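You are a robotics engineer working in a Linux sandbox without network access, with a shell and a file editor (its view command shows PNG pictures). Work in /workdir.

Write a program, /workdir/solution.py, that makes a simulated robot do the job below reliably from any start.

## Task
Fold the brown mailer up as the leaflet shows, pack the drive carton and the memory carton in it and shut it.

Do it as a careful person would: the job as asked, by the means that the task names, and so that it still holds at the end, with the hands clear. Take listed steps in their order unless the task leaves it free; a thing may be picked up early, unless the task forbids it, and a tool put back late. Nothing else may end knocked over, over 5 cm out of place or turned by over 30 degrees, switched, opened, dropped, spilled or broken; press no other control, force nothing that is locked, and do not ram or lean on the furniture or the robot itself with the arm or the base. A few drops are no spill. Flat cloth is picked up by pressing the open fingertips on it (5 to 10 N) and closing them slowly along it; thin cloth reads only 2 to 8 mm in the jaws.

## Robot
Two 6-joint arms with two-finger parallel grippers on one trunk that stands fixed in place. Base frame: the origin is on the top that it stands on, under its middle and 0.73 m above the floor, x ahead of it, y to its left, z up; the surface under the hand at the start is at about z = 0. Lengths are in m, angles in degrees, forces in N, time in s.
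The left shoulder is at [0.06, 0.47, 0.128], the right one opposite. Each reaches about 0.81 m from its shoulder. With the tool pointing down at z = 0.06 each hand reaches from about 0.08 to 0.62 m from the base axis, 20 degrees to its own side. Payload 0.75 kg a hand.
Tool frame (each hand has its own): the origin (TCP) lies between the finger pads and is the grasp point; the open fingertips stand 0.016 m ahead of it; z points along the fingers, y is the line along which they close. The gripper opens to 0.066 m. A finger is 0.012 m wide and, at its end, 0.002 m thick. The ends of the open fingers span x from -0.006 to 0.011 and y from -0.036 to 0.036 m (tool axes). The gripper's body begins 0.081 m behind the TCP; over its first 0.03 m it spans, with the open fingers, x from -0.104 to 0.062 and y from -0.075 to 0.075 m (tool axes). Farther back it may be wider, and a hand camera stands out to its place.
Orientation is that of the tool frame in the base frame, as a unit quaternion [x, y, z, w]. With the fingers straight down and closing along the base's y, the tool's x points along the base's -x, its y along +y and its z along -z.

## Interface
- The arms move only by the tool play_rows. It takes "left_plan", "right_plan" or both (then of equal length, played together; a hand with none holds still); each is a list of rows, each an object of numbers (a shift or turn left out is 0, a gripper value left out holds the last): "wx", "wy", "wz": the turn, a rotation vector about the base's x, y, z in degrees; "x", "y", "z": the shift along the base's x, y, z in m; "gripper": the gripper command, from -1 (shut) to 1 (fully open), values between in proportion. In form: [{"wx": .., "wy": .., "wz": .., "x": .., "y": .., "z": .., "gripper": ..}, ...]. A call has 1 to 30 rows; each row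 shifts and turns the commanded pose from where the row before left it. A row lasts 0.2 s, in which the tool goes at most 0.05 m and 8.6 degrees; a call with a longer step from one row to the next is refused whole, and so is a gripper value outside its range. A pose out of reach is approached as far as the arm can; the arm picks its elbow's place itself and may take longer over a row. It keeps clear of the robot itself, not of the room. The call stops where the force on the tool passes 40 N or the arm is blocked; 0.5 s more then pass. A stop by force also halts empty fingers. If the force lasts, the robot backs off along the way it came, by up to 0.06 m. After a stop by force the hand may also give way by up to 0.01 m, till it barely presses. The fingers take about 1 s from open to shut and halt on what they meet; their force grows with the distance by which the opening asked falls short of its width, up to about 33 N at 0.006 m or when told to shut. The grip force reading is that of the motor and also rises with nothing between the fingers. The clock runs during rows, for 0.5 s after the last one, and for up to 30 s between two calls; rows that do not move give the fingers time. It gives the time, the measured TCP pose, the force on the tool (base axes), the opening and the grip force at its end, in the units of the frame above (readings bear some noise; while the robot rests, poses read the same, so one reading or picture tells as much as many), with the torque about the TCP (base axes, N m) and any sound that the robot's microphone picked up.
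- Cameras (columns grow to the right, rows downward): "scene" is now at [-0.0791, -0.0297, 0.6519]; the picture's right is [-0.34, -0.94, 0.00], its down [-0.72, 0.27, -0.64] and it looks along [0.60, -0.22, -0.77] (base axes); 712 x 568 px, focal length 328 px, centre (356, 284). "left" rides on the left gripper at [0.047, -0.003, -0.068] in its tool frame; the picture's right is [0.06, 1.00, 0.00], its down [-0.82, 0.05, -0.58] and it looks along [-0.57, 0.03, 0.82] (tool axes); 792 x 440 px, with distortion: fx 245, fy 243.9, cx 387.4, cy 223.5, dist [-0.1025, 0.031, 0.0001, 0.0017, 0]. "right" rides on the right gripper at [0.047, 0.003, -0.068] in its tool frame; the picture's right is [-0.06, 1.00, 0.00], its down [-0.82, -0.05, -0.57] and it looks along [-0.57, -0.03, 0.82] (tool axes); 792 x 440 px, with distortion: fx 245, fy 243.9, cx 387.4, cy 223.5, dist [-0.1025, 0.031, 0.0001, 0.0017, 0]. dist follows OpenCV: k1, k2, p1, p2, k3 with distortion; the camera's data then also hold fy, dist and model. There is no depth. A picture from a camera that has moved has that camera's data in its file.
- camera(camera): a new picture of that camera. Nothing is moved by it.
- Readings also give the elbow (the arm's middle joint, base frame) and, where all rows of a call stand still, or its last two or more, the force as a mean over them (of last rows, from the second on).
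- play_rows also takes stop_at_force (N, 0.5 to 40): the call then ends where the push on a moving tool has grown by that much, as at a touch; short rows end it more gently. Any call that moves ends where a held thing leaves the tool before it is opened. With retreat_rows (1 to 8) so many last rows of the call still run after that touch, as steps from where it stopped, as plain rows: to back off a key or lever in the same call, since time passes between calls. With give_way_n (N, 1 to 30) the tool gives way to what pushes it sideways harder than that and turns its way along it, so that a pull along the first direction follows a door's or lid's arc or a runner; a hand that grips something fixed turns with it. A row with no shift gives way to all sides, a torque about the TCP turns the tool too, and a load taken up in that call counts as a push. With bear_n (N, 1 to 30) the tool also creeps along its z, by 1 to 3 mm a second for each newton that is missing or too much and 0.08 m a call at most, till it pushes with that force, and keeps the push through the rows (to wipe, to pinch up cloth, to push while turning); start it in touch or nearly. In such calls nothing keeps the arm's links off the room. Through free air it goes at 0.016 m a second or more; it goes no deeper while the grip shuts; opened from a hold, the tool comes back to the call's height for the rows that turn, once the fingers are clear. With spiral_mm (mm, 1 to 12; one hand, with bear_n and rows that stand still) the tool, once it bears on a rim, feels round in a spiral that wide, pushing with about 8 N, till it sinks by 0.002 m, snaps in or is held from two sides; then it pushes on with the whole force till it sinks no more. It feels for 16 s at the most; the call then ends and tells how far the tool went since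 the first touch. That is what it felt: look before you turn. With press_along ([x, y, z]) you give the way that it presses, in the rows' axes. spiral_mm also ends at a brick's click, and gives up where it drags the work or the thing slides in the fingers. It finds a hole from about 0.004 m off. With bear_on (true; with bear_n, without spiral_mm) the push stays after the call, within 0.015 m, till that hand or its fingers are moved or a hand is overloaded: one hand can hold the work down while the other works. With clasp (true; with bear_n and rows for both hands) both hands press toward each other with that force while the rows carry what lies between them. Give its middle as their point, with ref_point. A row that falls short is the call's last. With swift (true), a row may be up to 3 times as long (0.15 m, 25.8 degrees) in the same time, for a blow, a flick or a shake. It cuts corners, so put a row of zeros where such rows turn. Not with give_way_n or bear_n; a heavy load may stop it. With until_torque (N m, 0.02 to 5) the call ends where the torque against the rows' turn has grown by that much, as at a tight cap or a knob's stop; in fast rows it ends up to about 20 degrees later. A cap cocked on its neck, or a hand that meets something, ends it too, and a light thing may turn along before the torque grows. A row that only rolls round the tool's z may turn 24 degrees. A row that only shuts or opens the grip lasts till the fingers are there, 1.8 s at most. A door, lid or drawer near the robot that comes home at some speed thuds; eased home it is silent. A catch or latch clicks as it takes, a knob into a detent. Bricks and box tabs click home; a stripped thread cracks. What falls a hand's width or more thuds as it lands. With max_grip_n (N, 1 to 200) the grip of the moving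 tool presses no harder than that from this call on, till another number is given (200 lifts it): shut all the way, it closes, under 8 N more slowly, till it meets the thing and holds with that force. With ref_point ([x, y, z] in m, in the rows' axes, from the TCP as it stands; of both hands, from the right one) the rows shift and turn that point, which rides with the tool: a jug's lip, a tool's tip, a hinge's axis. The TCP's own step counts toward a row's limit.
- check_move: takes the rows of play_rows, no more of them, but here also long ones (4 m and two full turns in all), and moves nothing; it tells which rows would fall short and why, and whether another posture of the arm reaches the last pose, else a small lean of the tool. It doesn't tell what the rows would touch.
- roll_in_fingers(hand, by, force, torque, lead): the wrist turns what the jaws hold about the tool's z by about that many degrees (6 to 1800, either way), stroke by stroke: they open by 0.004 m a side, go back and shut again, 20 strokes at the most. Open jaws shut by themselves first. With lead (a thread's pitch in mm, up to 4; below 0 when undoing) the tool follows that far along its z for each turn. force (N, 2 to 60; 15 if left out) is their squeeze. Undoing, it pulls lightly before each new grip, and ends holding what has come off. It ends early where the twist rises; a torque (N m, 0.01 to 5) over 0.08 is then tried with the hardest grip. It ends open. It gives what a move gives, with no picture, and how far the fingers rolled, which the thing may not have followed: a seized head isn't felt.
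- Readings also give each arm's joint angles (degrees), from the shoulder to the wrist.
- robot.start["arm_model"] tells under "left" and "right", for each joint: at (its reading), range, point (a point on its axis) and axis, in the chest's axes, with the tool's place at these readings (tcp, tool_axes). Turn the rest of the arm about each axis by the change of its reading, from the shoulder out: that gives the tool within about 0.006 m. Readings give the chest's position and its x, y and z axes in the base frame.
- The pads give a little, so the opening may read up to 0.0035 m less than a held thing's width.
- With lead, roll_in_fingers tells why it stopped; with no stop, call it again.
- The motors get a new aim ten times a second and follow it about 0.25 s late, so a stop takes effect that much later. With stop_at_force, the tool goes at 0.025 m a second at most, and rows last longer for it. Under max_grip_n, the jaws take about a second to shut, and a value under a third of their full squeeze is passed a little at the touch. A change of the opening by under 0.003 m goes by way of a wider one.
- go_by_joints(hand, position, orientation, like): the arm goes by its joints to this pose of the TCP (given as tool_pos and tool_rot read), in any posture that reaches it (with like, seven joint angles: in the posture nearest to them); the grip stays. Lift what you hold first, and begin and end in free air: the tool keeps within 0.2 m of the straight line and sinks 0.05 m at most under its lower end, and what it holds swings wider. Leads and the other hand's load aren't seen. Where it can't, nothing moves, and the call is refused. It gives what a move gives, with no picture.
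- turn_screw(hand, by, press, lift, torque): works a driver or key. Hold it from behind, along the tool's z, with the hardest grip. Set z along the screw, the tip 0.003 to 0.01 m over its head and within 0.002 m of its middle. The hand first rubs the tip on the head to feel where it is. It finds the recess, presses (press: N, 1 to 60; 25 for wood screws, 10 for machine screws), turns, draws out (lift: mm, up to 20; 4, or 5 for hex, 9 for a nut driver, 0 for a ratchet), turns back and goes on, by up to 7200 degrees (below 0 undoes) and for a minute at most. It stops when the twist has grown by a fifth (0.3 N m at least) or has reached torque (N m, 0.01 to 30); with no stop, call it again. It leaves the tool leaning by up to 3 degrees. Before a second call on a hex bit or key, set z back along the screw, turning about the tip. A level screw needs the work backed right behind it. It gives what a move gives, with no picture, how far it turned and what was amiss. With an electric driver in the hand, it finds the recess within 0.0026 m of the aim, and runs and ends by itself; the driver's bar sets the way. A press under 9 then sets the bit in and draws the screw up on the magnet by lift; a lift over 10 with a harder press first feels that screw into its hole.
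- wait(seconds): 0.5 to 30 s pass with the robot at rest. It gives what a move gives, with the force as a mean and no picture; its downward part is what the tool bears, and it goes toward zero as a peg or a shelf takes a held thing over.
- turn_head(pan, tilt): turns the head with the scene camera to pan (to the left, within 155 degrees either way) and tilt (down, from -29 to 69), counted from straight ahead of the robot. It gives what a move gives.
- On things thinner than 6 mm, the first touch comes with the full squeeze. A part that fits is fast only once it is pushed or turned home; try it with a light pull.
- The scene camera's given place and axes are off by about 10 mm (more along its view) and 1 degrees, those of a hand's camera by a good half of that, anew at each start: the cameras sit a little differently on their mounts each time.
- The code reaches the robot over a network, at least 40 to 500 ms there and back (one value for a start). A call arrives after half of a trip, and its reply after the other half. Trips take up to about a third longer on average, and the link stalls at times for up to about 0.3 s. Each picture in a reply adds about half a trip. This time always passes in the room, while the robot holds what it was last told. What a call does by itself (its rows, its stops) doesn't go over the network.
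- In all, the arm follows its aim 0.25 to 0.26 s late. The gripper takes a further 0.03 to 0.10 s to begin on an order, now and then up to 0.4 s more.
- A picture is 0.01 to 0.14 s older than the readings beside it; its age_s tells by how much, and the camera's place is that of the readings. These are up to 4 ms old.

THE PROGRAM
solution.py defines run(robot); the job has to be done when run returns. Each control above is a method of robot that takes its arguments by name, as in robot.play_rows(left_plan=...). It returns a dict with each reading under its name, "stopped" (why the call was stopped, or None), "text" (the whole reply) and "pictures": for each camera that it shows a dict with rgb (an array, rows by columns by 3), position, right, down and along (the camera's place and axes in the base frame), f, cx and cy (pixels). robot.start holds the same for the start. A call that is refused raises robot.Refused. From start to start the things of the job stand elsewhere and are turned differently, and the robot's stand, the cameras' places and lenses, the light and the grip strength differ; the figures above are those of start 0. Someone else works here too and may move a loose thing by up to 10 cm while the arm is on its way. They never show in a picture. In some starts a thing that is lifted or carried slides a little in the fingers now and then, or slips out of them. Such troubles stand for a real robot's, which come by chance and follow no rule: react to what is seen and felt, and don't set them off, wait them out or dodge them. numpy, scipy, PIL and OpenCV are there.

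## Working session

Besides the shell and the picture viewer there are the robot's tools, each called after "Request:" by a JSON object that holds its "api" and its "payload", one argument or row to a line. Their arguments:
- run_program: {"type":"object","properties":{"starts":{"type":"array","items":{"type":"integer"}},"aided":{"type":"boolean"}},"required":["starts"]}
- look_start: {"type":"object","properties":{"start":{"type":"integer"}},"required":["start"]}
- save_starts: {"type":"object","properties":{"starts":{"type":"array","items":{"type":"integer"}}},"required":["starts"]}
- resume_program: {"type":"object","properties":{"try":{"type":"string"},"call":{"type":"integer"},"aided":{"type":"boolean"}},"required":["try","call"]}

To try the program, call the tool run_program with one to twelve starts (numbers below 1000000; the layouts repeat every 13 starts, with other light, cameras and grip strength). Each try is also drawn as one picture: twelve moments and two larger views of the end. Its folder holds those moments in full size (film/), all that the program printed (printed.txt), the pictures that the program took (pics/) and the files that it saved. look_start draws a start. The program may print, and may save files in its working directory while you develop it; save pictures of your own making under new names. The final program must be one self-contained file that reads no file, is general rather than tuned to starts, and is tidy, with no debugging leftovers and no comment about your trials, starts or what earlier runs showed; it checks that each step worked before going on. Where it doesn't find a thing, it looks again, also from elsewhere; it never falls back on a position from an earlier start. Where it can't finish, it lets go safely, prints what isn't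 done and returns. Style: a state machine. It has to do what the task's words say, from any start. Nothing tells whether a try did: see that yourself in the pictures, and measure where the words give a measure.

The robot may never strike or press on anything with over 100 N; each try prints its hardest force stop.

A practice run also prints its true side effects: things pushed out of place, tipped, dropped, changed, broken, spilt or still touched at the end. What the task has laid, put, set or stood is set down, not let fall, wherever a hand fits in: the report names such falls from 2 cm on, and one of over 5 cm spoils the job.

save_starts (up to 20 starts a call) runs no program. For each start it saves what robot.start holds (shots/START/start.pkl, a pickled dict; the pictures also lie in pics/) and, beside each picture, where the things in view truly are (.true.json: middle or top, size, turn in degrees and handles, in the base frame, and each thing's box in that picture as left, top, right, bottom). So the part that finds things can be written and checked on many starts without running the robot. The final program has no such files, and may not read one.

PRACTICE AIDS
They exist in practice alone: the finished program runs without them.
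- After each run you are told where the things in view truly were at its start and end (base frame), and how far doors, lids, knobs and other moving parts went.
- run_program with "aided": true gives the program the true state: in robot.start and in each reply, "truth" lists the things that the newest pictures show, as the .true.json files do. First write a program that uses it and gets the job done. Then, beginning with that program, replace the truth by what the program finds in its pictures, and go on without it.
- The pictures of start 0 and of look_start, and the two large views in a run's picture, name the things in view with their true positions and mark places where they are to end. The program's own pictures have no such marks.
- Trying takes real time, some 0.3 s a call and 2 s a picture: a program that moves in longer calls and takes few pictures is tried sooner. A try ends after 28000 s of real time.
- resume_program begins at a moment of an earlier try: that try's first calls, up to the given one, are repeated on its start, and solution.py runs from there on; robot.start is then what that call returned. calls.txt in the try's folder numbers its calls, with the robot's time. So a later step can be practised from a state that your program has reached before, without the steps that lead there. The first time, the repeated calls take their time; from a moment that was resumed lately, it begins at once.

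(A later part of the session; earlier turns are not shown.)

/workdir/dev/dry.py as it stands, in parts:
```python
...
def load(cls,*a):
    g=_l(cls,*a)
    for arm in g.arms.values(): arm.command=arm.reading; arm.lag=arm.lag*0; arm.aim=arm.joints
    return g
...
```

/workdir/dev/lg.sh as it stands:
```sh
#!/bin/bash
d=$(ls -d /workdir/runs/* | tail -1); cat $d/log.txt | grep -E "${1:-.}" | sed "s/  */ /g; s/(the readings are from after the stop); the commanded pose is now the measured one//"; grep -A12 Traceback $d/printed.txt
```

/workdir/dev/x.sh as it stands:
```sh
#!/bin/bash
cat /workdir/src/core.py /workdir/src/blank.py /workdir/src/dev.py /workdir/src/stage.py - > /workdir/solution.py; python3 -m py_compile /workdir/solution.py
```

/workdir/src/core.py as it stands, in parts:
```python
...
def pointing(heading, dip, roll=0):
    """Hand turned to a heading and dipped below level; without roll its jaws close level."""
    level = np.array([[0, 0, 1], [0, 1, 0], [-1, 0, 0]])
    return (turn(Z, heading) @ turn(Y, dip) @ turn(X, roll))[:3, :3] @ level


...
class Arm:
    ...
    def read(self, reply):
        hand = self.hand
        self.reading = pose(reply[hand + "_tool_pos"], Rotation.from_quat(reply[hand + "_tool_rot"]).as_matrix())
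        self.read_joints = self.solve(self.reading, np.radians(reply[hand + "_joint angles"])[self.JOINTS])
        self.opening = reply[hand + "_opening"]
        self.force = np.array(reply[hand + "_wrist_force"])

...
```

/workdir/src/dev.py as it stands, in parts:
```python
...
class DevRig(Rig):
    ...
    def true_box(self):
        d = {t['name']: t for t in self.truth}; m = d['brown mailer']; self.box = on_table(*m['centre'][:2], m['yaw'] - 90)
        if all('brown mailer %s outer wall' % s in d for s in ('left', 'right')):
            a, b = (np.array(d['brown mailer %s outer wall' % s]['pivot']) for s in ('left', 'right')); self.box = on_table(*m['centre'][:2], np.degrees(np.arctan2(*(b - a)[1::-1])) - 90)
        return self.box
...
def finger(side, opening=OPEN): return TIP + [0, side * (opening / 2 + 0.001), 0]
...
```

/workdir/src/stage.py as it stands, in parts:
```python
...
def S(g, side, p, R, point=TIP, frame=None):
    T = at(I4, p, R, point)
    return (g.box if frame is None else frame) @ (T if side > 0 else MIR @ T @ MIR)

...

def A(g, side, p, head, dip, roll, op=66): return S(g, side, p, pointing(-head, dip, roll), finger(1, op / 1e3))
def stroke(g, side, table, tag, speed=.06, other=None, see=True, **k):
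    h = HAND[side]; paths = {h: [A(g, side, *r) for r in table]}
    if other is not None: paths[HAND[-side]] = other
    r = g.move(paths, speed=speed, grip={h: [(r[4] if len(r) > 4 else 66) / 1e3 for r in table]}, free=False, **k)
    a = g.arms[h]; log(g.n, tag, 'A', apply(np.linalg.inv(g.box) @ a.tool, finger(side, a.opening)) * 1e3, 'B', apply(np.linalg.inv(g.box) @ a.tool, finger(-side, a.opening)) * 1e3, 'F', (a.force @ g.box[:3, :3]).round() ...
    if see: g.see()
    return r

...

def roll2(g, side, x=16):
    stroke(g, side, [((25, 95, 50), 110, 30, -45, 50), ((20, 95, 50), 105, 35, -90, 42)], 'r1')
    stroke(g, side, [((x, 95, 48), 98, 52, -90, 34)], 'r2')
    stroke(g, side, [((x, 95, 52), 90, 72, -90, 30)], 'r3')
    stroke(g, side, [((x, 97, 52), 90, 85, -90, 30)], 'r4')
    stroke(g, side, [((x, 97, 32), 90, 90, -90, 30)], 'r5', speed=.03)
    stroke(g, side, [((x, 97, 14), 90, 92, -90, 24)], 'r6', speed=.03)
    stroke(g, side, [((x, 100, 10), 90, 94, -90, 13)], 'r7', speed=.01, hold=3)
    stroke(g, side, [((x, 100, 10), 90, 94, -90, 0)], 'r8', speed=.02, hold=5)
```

Request:
{"api": "resume_program", "payload": {
  "try": "runs/043_start8",
  "call": 137,
  "aided": true
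}}

```text
start 8: the program ran to its end; ended at 244 s after 20 calls; force stops 0; side effects: mailer is still touched; mailer front is still touched; mailer left side is still touched; mailer left inner is still touched; picture: runs/046_start8/film.png
truly, at the start (base frame, m): brown mailer middle [0.331, 0.002, 0.002], turned 82.0 degrees; drive carton middle [0.315, -0.391, 0.013], turned 81.0 degrees; brown mailer inside top [0.327, 0.003, 0.003], turned 82.0 degrees; memory carton middle [0.216, -0.375, 0.013], turned 81.0 degrees; order tray middle [0.266, -0.383, 0.006], turned 81.0 degrees; brown mailer right inner wall middle [0.357, 0.2, 0.002], turned to 0.0 degrees (shut 90.0, open 0.0); brown mailer left inner wall middle [0.304, -0.195, 0.002], turned to 0.0 degrees (shut 90.0, open 0.0); brown mailer left wall top middle [0.309, -0.161, 0.002], turned to 0.0 degrees (shut 90.0, open 0.0); brown mailer right wall top middle [0.353, 0.166, 0.002], turned to 0.0 degrees (shut 90.0, open 0.0); brown mailer left outer wall middle [0.313, -0.127, 0.002], turned to -0.0 degrees (shut 90.0, open 0.0); brown mailer right outer wall middle [0.348, 0.131, 0.002], turned to -0.0 degrees (shut 90.0, open 0.0); brown mailer left front ear middle [0.403, -0.13, 0.002], turned to -0.0 degrees (shut 90.0, open 0.0); brown mailer right front ear middle [0.435, 0.11, 0.002], turned to -0.0 degrees (shut 90.0, open 0.0); brown mailer right back ear middle [0.259, 0.134, 0.002], turned to 0.0 degrees (shut 90.0, open 0.0); brown mailer left back ear middle [0.226, -0.106, 0.002], turned to 0.0 degrees (shut 90.0, open 0.0)
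truly, at the end (base frame, m): brown mailer middle [0.302, 0.1, 0.002], turned 103.0 degrees; drive carton middle [0.315, -0.391, 0.013], turned 81.0 degrees; brown mailer inside top [0.298, 0.099, 0.003], turned 103.0 degrees; memory carton middle [0.216, -0.375, 0.013], turned 81.0 degrees; brown mailer left outer wall middle [0.324, 0.004, 0.033], turned to 90.4 degrees (shut 90.0, open 0.0); brown mailer left inner wall middle [0.323, 0.01, 0.037], turned to 120.3 degrees (shut 90.0, open 0.0); brown mailer left wall top middle [0.323, 0.007, 0.066], turned to 59.3 degrees (shut 90.0, open 0.0); brown mailer front wall middle [0.359, 0.113, 0.033], turned to 90.1 degrees (shut 90.0, open 0.0); brown mailer right front ear middle [0.316, 0.219, 0.032], turned to 45.6 degrees (shut 90.0, open 0.0); brown mailer right outer wall middle [0.273, 0.226, 0.002], turned to 0.3 degrees (shut 90.0, open 0.0); brown mailer back wall middle [0.24, 0.085, 0.033], turned to 82.0 degrees (shut 90.0, open 0.0); brown mailer left lid wing middle [0.253, -0.025, 0.121], turned to -1.1 degrees (shut 90.0, open 0.0); brown mailer right wall top middle [0.265, 0.26, 0.002], turned to 1.0 degrees (shut 90.0, open 0.0); brown mailer right back ear middle [0.213, 0.203, 0.031], turned to 0.1 degrees (shut 90.0, open 0.0); brown mailer lid middle [0.228, 0.083, 0.121], turned to 0.1 degrees (shut 90.0, open 0.0); brown mailer right inner wall middle [0.257, 0.294, 0.003], turned to 0.0 degrees (shut 90.0, open 0.0)
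truly, parts that move: brown mailer right inner wall turns from 90 (shut) to 0 (open) degrees: 0 at the start, 0 to 0 on the way, 0 at the end; brown mailer left inner wall turns from 90 (shut) to 0 (open) degrees: 0 at the start, 0 to 133 on the way, 120.3 at the end; brown mailer left wall top turns from 90 (shut) to 0 (open) degrees: 0 at the start, 0 to 59.3 on the way, 59.3 at the end; brown mailer right wall top turns from 90 (shut) to 0 (open) degrees: 0 at the start, 0 to 1 on the way, 1 at the end; brown mailer left outer wall turns from 90 (shut) to 0 (open) degrees: -0 at the start, -0 to 90.4 on the way, 90.4 at the end; brown mailer right outer wall turns from 90 (shut) to 0 (open) degrees: -0 at the start, -0 to 0.6 on the way, 0.3 at the end; brown mailer left front ear turns from 90 (shut) to 0 (open) degrees: -0 at the start, -0 to 89.4 on the way, 89.4 at the end; brown mailer right front ear turns from 90 (shut) to 0 (open) degrees: -0 at the start, -0 to 45.6 on the way, 45.6 at the end
```

```bash
cd /workdir; dev/lg.sh
```

```text
138 r1 A [ 26.3 -98.6 48.6] B [ 19.2 -71.9 84.4] F [-11. -13. -5.]
139 see r.top=12 r.in=53 F=90 r.S=90 r.be=90 l.fe=46 B=81 box 298 93 2 y13 t0
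140 !! stopped in row 5 (right hand): the held thing left the tool; the commanded pose is now the measured one []
141 r2 A [ 20.6 -96.4 49.1] B [ 16.8 -68.4 71.3] F [14. 5. -2.]
142 see r.top=10 r.in=87 r.S=90 F=90 r.be=90 l.fe=46 B=81 box 296 95 2 y11 t0
143 r3 A [ 21.4 -95.3 57. ] B [ 21. -63.6 67.5] F [-18. -23. -2.]
144 see r.top=11 r.in=91 F=90 r.S=90 r.be=90 l.fe=46 B=81 box 296 96 2 y12 t0
145 r4 A [ 21.3 -95.6 57.7] B [ 20.9 -62.7 60.9] F [-18. -28. -3.]
146 see r.top=12 r.in=100 F=90 r.S=90 r.be=90 l.fe=46 B=81 box 297 96 2 y12 t0
147 !! stopped in row 4 (right hand): the held thing left the tool; the commanded pose is now the measured one []
148 r5 A [ 17.3 -94.3 33. ] B [ 17.2 -62.6 33.5] F [4. 2. 3.]
149 see r.in=133 r.S=90 r.top=13 F=90 r.be=90 l.fe=46 B=81 box 299 98 2 y12 t0
150 r6 A [ 18.3 -93.4 25.8] B [ 18.1 -67.4 25.7] F [1. 1. 8.]
151 see r.in=128 r.S=90 r.top=35 F=90 r.be=90 l.fe=46 B=82 box 301 100 2 y13 t0
152 !! stopped in row 7 (right hand): the held thing left the tool; the commanded pose is now the measured one []
153 !! stopped in row 12 (right hand): the held thing left the tool; the commanded pose is now the measured one []
154 r7 A [ 18.1 -92.9 18.4] B [ 18. -77.2 17.7] F [-3. -3. 2.]
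155 see r.in=123 r.S=90 r.top=51 r.be=90 F=90 l.fe=46 B=82 box 303 101 2 y13 t0
156 r8 A [ 16.6 -93.6 17.6] B [ 16.5 -82.8 17.1] F [18. 24. 5.]
157 see r.S=90 r.in=120 r.top=59 r.be=90 F=90 l.fe=46 B=82 box 302 100 2 y13 t0
```

```bash
cd /workdir; python3 - <<'E'
s=open('/workdir/src/stage.py').read()
s=s.replace("def A(g, side, p, head, dip, roll, op=66): return S(g, side, p, pointing(-head, dip, roll), finger(1, op / 1e3))","def A(g, side, p, head, dip, roll, op=66, f=1): return S(g, side, p, pointing(-head, dip, roll), finger(f, op / 1e3))")
i=s.index("def roll2")
s=s[:i]+'''def roll2(g, side, x=16):
    stroke(g, side, [((25, 96, 52), 110, 30, 0, 0), ((20, 96, 52), 105, 35, -90, 0), ((x, 99, 82), 105, 35, -90, 0)], 'r0')
    stroke(g, side, [((x, 82, 81), 102, 42, -90, 20, -1)], 'r1', speed=.03)
    stroke(g, side, [((x, 72, 72), 98, 55, -90, 30, -1)], 'r2', speed=.03)
    stroke(g, side, [((x, 66, 57), 92, 75, -90, 34, -1)], 'r3', speed=.04)
    stroke(g, side, [((x, 65, 42), 90, 88, -90, 34, -1)], 'r4', speed=.04)
    stroke(g, side, [((x, 72, 20), 90, 92, -90, 27, -1)], 'r5', speed=.03)
    stroke(g, side, [((x, 100, 10), 90, 94, -90, 13)], 'r7', speed=.01, hold=3)
    stroke(g, side, [((x, 100, 10), 90, 94, -90, 0)], 'r8', speed=.02, hold=5)
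'''
open('/workdir/src/stage.py','w').write(s)
E
dev/x.sh <<'E'
def run(robot):
    g=DevRig.load(robot,43,137); B=g.true_box(); side=-1
    roll2(g,-1)
E
python3 dev/dry.py
```

```text
143 WARN gap 19
144 WARN gap 19
```

Request:
{"api": "resume_program", "payload": {
  "try": "runs/043_start8",
  "call": 137,
  "aided": true
}}

```text
start 8: the program ran to its end; ended at 236 s after 18 calls; force stops 2, the hardest at 40 N; side effects: mailer is still touched; mailer front is still touched; mailer left inner is still touched; picture: runs/047_start8/film.png
truly, at the start (base frame, m): brown mailer middle [0.331, 0.002, 0.002], turned 82.0 degrees; drive carton middle [0.315, -0.391, 0.013], turned 81.0 degrees; brown mailer inside top [0.327, 0.003, 0.003], turned 82.0 degrees; memory carton middle [0.216, -0.375, 0.013], turned 81.0 degrees; order tray middle [0.266, -0.383, 0.006], turned 81.0 degrees; brown mailer right inner wall middle [0.357, 0.2, 0.002], turned to 0.0 degrees (shut 90.0, open 0.0); brown mailer left inner wall middle [0.304, -0.195, 0.002], turned to 0.0 degrees (shut 90.0, open 0.0); brown mailer left wall top middle [0.309, -0.161, 0.002], turned to 0.0 degrees (shut 90.0, open 0.0); brown mailer right wall top middle [0.353, 0.166, 0.002], turned to 0.0 degrees (shut 90.0, open 0.0); brown mailer left outer wall middle [0.313, -0.127, 0.002], turned to -0.0 degrees (shut 90.0, open 0.0); brown mailer right outer wall middle [0.348, 0.131, 0.002], turned to -0.0 degrees (shut 90.0, open 0.0); brown mailer left front ear middle [0.403, -0.13, 0.002], turned to -0.0 degrees (shut 90.0, open 0.0); brown mailer right front ear middle [0.435, 0.11, 0.002], turned to -0.0 degrees (shut 90.0, open 0.0); brown mailer right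 back ear middle [0.259, 0.134, 0.002], turned to 0.0 degrees (shut 90.0, open 0.0); brown mailer left back ear middle [0.226, -0.106, 0.002], turned to 0.0 degrees (shut 90.0, open 0.0)
truly, at the end (base frame, m): brown mailer middle [0.308, 0.118, 0.002], turned 102.0 degrees; drive carton middle [0.315, -0.391, 0.013], turned 81.0 degrees; brown mailer inside top [0.304, 0.117, 0.003], turned 102.0 degrees; memory carton middle [0.216, -0.375, 0.013], turned 81.0 degrees; brown mailer left wall top middle [0.332, 0.006, 0.066], turned to 10.5 degrees (shut 90.0, open 0.0); brown mailer left outer wall middle [0.33, 0.014, 0.032], turned to 75.1 degrees (shut 90.0, open 0.0); brown mailer front wall middle [0.366, 0.13, 0.033], turned to 89.9 degrees (shut 90.0, open 0.0); brown mailer left inner wall middle [0.328, 0.023, 0.095], turned to 38.9 degrees (shut 90.0, open 0.0); brown mailer right front ear middle [0.324, 0.237, 0.032], turned to 45.6 degrees (shut 90.0, open 0.0); brown mailer right outer wall middle [0.281, 0.245, 0.002], turned to 0.5 degrees (shut 90.0, open 0.0); brown mailer left lid wing middle [0.254, -0.006, 0.121], turned to -1.1 degrees (shut 90.0, open 0.0); brown mailer back wall middle [0.245, 0.105, 0.033], turned to 80.6 degrees (shut 90.0, open 0.0); brown mailer right wall top middle [0.274, 0.279, 0.002], turned to 1.0 degrees (shut 90.0, open 0.0); brown mailer right back ear middle [0.221, 0.223, 0.031], turned to 0.1 degrees (shut 90.0, open 0.0); brown mailer right inner wall middle [0.267, 0.313, 0.003], turned to 0.0 degrees (shut 90.0, open 0.0); brown mailer lid middle [0.231, 0.102, 0.12], turned to 0.1 degrees (shut 90.0, open 0.0)
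truly, parts that move: brown mailer right inner wall turns from 90 (shut) to 0 (open) degrees: 0 at the start, 0 to 0 on the way, 0 at the end; brown mailer left inner wall turns from 90 (shut) to 0 (open) degrees: 0 at the start, 0 to 38.9 on the way, 38.9 at the end; brown mailer left wall top turns from 90 (shut) to 0 (open) degrees: 0 at the start, 0 to 18.4 on the way, 10.5 at the end; brown mailer right wall top turns from 90 (shut) to 0 (open) degrees: 0 at the start, 0 to 1 on the way, 1 at the end; brown mailer left outer wall turns from 90 (shut) to 0 (open) degrees: -0 at the start, -0 to 91.3 on the way, 75.1 at the end; brown mailer right outer wall turns from 90 (shut) to 0 (open) degrees: -0 at the start, -0 to 1.4 on the way, 0.5 at the end; brown mailer left front ear turns from 90 (shut) to 0 (open) degrees: -0 at the start, -0 to -0 on the way, -0 at the end; brown mailer right front ear turns from 90 (shut) to 0 (open) degrees: -0 at the start, -0 to 45.6 on the way, 45.6 at the end
```

```bash
cd /workdir; dev/lg.sh
```

```text
138 r0 A [ 15.1 -101. 68.6] B [ 14.8 -99.8 70.2] F [ 6. 2. -9.]
139 see r.in=23 F=90 r.S=90 r.be=90 l.fe=46 B=81 box 294 92 3 y12 t1
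140 r1 A [ 28.5 -107.6 58.5] B [ 25.7 -93.3 73.2] F [ -6. -18. -5.]
141 see r.top=9 F=89 r.S=91 r.in=23 r.be=95 l.fe=46 B=81 box 301 96 4 y14 t1
142 r2 A [ 34.7 -112.9 55.2] B [ 31.4 -88.1 71. ] F [-20. -33. 1.]
143 see r.top=13 F=90 r.S=91 r.in=23 r.be=97 l.fe=46 B=81 box 305 102 3 y15 t1
144 !! stopped in row 6 (right hand): the force on the tool passed its limit at 40 N  []
145 r3 A [ 32.1 -111.7 55.6] B [ 31.4 -80. 64.4] F [-18. -35. -1.]
146 see r.top=7 F=90 r.in=23 r.S=91 l.fe=46 r.be=95 B=81 box 304 113 2 y11 t0
147 !! stopped in row 3 (right hand): the force on the tool passed its limit at 40 N  []
148 r4 A [ 34.8 -110.1 62.5] B [ 35.5 -76.6 64.4] F [-16. -35. 10.]
149 see r.top=13 F=90 r.in=23 r.S=91 l.fe=46 r.be=94 B=81 box 308 118 2 y12 t0
150 r5 A [ 35.5 -113.3 52.4] B [ 36. -84.8 52.3] F [-18. -23. 1.]
151 see r.top=6 F=90 r.S=90 r.in=23 r.be=90 l.fe=46 B=81 box 308 118 2 y12 t0
152 r7 A [ 34.9 -112.9 39.9] B [ 35.1 -98.6 39.3] F [-2. -3. 7.]
153 see r.top=7 r.S=86 F=90 r.in=27 r.be=88 l.fe=46 B=81 box 308 118 2 y12 t0
154 r8 A [ 34. -112.5 35. ] B [ 34. -110.5 34.9] F [17. 20. 4.]
155 see r.top=10 r.S=75 F=90 r.in=39 r.be=86 l.fe=46 B=81 box 308 118 2 y12 t0
```

```bash
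cd /workdir; python3 - <<'E'
s=open('/workdir/src/stage.py').read()
i=s.index("def roll2")
s=s[:i]+'''def roll2(g, side, x=16):
    stroke(g, side, [((22, 97, 58), 112, 24, -45), ((x, 97, 58), 105, 22, -90), ((x, 97, 58), 105, 22, -90, 30)], 'r0', hold=2)
    stroke(g, side, [((x, 96, 57), 100, 50, -90, 34)], 'r1')
    stroke(g, side, [((x, 96, 54), 95, 72, -90, 38)], 'r2')
    stroke(g, side, [((x, 97, 38), 90, 85, -90, 38)], 'r3', speed=.04)
    stroke(g, side, [((x, 98, 18), 90, 90, -90, 28)], 'r4', speed=.04)
    stroke(g, side, [((x, 100, 10), 90, 94, -90, 13)], 'r7', speed=.01, hold=3)
    stroke(g, side, [((x, 100, 10), 90, 94, -90, 0)], 'r8', speed=.02, hold=5)
'''
open('/workdir/src/stage.py','w').write(s)
E
dev/x.sh <<'E'
def run(robot):
    g=DevRig.load(robot,43,137); B=g.true_box(); side=-1
    roll2(g,-1)
E
python3 dev/dry.py
```

```text
142 WARN gap 18
143 WARN gap 19
```

Request:
{"api": "resume_program", "payload": {
  "try": "runs/043_start8",
  "call": 137,
  "aided": true
}}

```text
start 8: the program ran to its end; ended at 238 s after 17 calls; force stops 0; side effects: mailer front is still touched; mailer left side is still touched; mailer left inner is still touched; picture: runs/048_start8/film.png
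truly, at the start (base frame, m): brown mailer middle [0.331, 0.002, 0.002], turned 82.0 degrees; drive carton middle [0.315, -0.391, 0.013], turned 81.0 degrees; brown mailer inside top [0.327, 0.003, 0.003], turned 82.0 degrees; memory carton middle [0.216, -0.375, 0.013], turned 81.0 degrees; order tray middle [0.266, -0.383, 0.006], turned 81.0 degrees; brown mailer right inner wall middle [0.357, 0.2, 0.002], turned to 0.0 degrees (shut 90.0, open 0.0); brown mailer left inner wall middle [0.304, -0.195, 0.002], turned to 0.0 degrees (shut 90.0, open 0.0); brown mailer left wall top middle [0.309, -0.161, 0.002], turned to 0.0 degrees (shut 90.0, open 0.0); brown mailer right wall top middle [0.353, 0.166, 0.002], turned to 0.0 degrees (shut 90.0, open 0.0); brown mailer left outer wall middle [0.313, -0.127, 0.002], turned to -0.0 degrees (shut 90.0, open 0.0); brown mailer right outer wall middle [0.348, 0.131, 0.002], turned to -0.0 degrees (shut 90.0, open 0.0); brown mailer left front ear middle [0.403, -0.13, 0.002], turned to -0.0 degrees (shut 90.0, open 0.0); brown mailer right front ear middle [0.435, 0.11, 0.002], turned to -0.0 degrees (shut 90.0, open 0.0); brown mailer right back ear middle [0.259, 0.134, 0.002], turned to 0.0 degrees (shut 90.0, open 0.0); brown mailer left back ear middle [0.226, -0.106, 0.002], turned to 0.0 degrees (shut 90.0, open 0.0)
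truly, at the end (base frame, m): brown mailer middle [0.298, 0.098, 0.002], turned 102.0 degrees; drive carton middle [0.315, -0.391, 0.013], turned 81.0 degrees; brown mailer inside top [0.294, 0.097, 0.003], turned 102.0 degrees; memory carton middle [0.216, -0.375, 0.013], turned 81.0 degrees; brown mailer left outer wall middle [0.317, 0.002, 0.033], turned to 90.4 degrees (shut 90.0, open 0.0); brown mailer left inner wall middle [0.316, 0.008, 0.037], turned to 121.2 degrees (shut 90.0, open 0.0); brown mailer left wall top middle [0.317, 0.005, 0.066], turned to 58.3 degrees (shut 90.0, open 0.0); brown mailer front wall middle [0.356, 0.11, 0.033], turned to 89.3 degrees (shut 90.0, open 0.0); brown mailer right front ear middle [0.314, 0.217, 0.032], turned to 45.6 degrees (shut 90.0, open 0.0); brown mailer right outer wall middle [0.271, 0.225, 0.002], turned to 0.5 degrees (shut 90.0, open 0.0); brown mailer back wall middle [0.235, 0.085, 0.033], turned to 81.8 degrees (shut 90.0, open 0.0); brown mailer left lid wing middle [0.245, -0.026, 0.121], turned to -1.1 degrees (shut 90.0, open 0.0); brown mailer right wall top middle [0.264, 0.259, 0.002], turned to 1.0 degrees (shut 90.0, open 0.0); brown mailer right back ear middle [0.211, 0.204, 0.031], turned to 0.1 degrees (shut 90.0, open 0.0); brown mailer lid middle [0.223, 0.083, 0.121], turned to 0.1 degrees (shut 90.0, open 0.0); brown mailer right inner wall middle [0.257, 0.293, 0.003], turned to 0.0 degrees (shut 90.0, open 0.0)
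truly, parts that move: brown mailer right inner wall turns from 90 (shut) to 0 (open) degrees: 0 at the start, 0 to 0 on the way, 0 at the end; brown mailer left inner wall turns from 90 (shut) to 0 (open) degrees: 0 at the start, 0 to 129.5 on the way, 121.2 at the end; brown mailer left wall top turns from 90 (shut) to 0 (open) degrees: 0 at the start, 0 to 58.3 on the way, 58.3 at the end; brown mailer right wall top turns from 90 (shut) to 0 (open) degrees: 0 at the start, 0 to 1 on the way, 1 at the end; brown mailer left outer wall turns from 90 (shut) to 0 (open) degrees: -0 at the start, -0 to 90.4 on the way, 90.4 at the end; brown mailer right outer wall turns from 90 (shut) to 0 (open) degrees: -0 at the start, -0 to 1.4 on the way, 0.5 at the end; brown mailer left front ear turns from 90 (shut) to 0 (open) degrees: -0 at the start, -0 to -0 on the way, -0 at the end; brown mailer right front ear turns from 90 (shut) to 0 (open) degrees: -0 at the start, -0 to 45.6 on the way, 45.6 at the end
```

```bash
cd /workdir; dev/lg.sh
```

```text
138 r0 A [ 18.5 -98.4 60.9] B [ 15.3 -85.8 90.2] F [ 2. -1. 8.]
139 see r.top=6 r.in=34 F=90 r.S=90 r.be=90 l.fe=46 B=82 box 296 92 4 y12 t1
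140 r1 A [ 21.4 -99.2 55.9] B [ 16.8 -71.7 78. ] F [-2. -8. -4.]
141 see r.top=20 r.in=60 F=89 r.S=90 r.be=90 l.fe=46 B=81 box 296 92 2 y12 t1
142 r2 A [ 21.4 -98.8 57.8] B [ 17.9 -59.9 69.2] F [-15. -21. -1.]
143 see r.top=22 r.in=75 F=89 r.S=90 r.be=90 l.fe=46 B=81 box 296 92 2 y12 t1
144 r3 A [ 22.8 -99. 46.2] B [ 22.4 -58.2 49.2] F [-16. -25. 0.]
145 see r.in=108 r.top=19 r.S=90 F=89 r.be=90 l.fe=46 B=81 box 296 93 2 y12 t1
146 !! stopped in row 3 (right hand): the held thing left the tool; the commanded pose is now the measured one []
147 !! stopped in row 3 (right hand): the held thing left the tool; the commanded pose is now the measured one []
148 r4 A [ 20.2 -94.1 25.8] B [ 20.3 -65.3 26.3] F [ -7. -14. 3.]
149 see r.in=129 r.S=90 r.top=26 F=89 r.be=90 l.fe=46 B=81 box 297 98 2 y11 t0
150 !! stopped in row 10 (right hand): the held thing left the tool; the commanded pose is now the measured one []
151 r7 A [ 15.1 -94.1 16.9] B [ 15.1 -80.9 16.3] F [-1. -1. 3.]
152 see r.S=90 r.in=122 r.top=55 F=89 r.be=90 l.fe=46 B=82 box 298 99 2 y11 t0
153 r8 A [ 14.6 -94.3 15.1] B [ 14.5 -84.1 14.7] F [18. 23. 3.]
154 see r.S=90 r.in=121 r.top=58 F=89 r.be=90 l.fe=46 B=82 box 298 98 2 y12 t0
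```

```bash
cd /workdir; ls; ls src dev; wc -l src/*.py dev/*
```

```text
__pycache__
dev
pics
runs
shots
solution.py
src
start0
dev:
an1.py
cal1.py
cal2.py
cal2_011_start10.pkl
cal2_011_start8.pkl
cal3.py
cal_011_start10.pkl
cal_011_start8.pkl
dry.py
fit0.py
fit1.py
fr1.pkl
fr1.py
fr2.py
gen_cal.py
geo.py
kin.py
lg.sh
lib0.py
m.py
mk.sh
mos.npy
opt.py
rect.py
stiff.py
tips.py
x.sh

src:
blank.py
core.py
dev.py
stage.py
      41 src/blank.py
     243 src/core.py
      76 src/dev.py
     155 src/stage.py
      21 dev/an1.py
      15 dev/cal1.py
      47 dev/cal2.py
      96 dev/cal2_011_start10.pkl
      92 dev/cal2_011_start8.pkl
      39 dev/cal3.py
      45 dev/cal_011_start10.pkl
      39 dev/cal_011_start8.pkl
      65 dev/dry.py
      78 dev/fit0.py
      18 dev/fit1.py
     818 dev/fr1.pkl
      21 dev/fr1.py
      17 dev/fr2.py
      26 dev/gen_cal.py
      23 dev/geo.py
      33 dev/kin.py
       2 dev/lg.sh
      67 dev/lib0.py
      23 dev/m.py
       2 dev/mk.sh
   78785 dev/mos.npy
      43 dev/opt.py
      17 dev/rect.py
      15 dev/stiff.py
      25 dev/tips.py
       2 dev/x.sh
   80989 total
```

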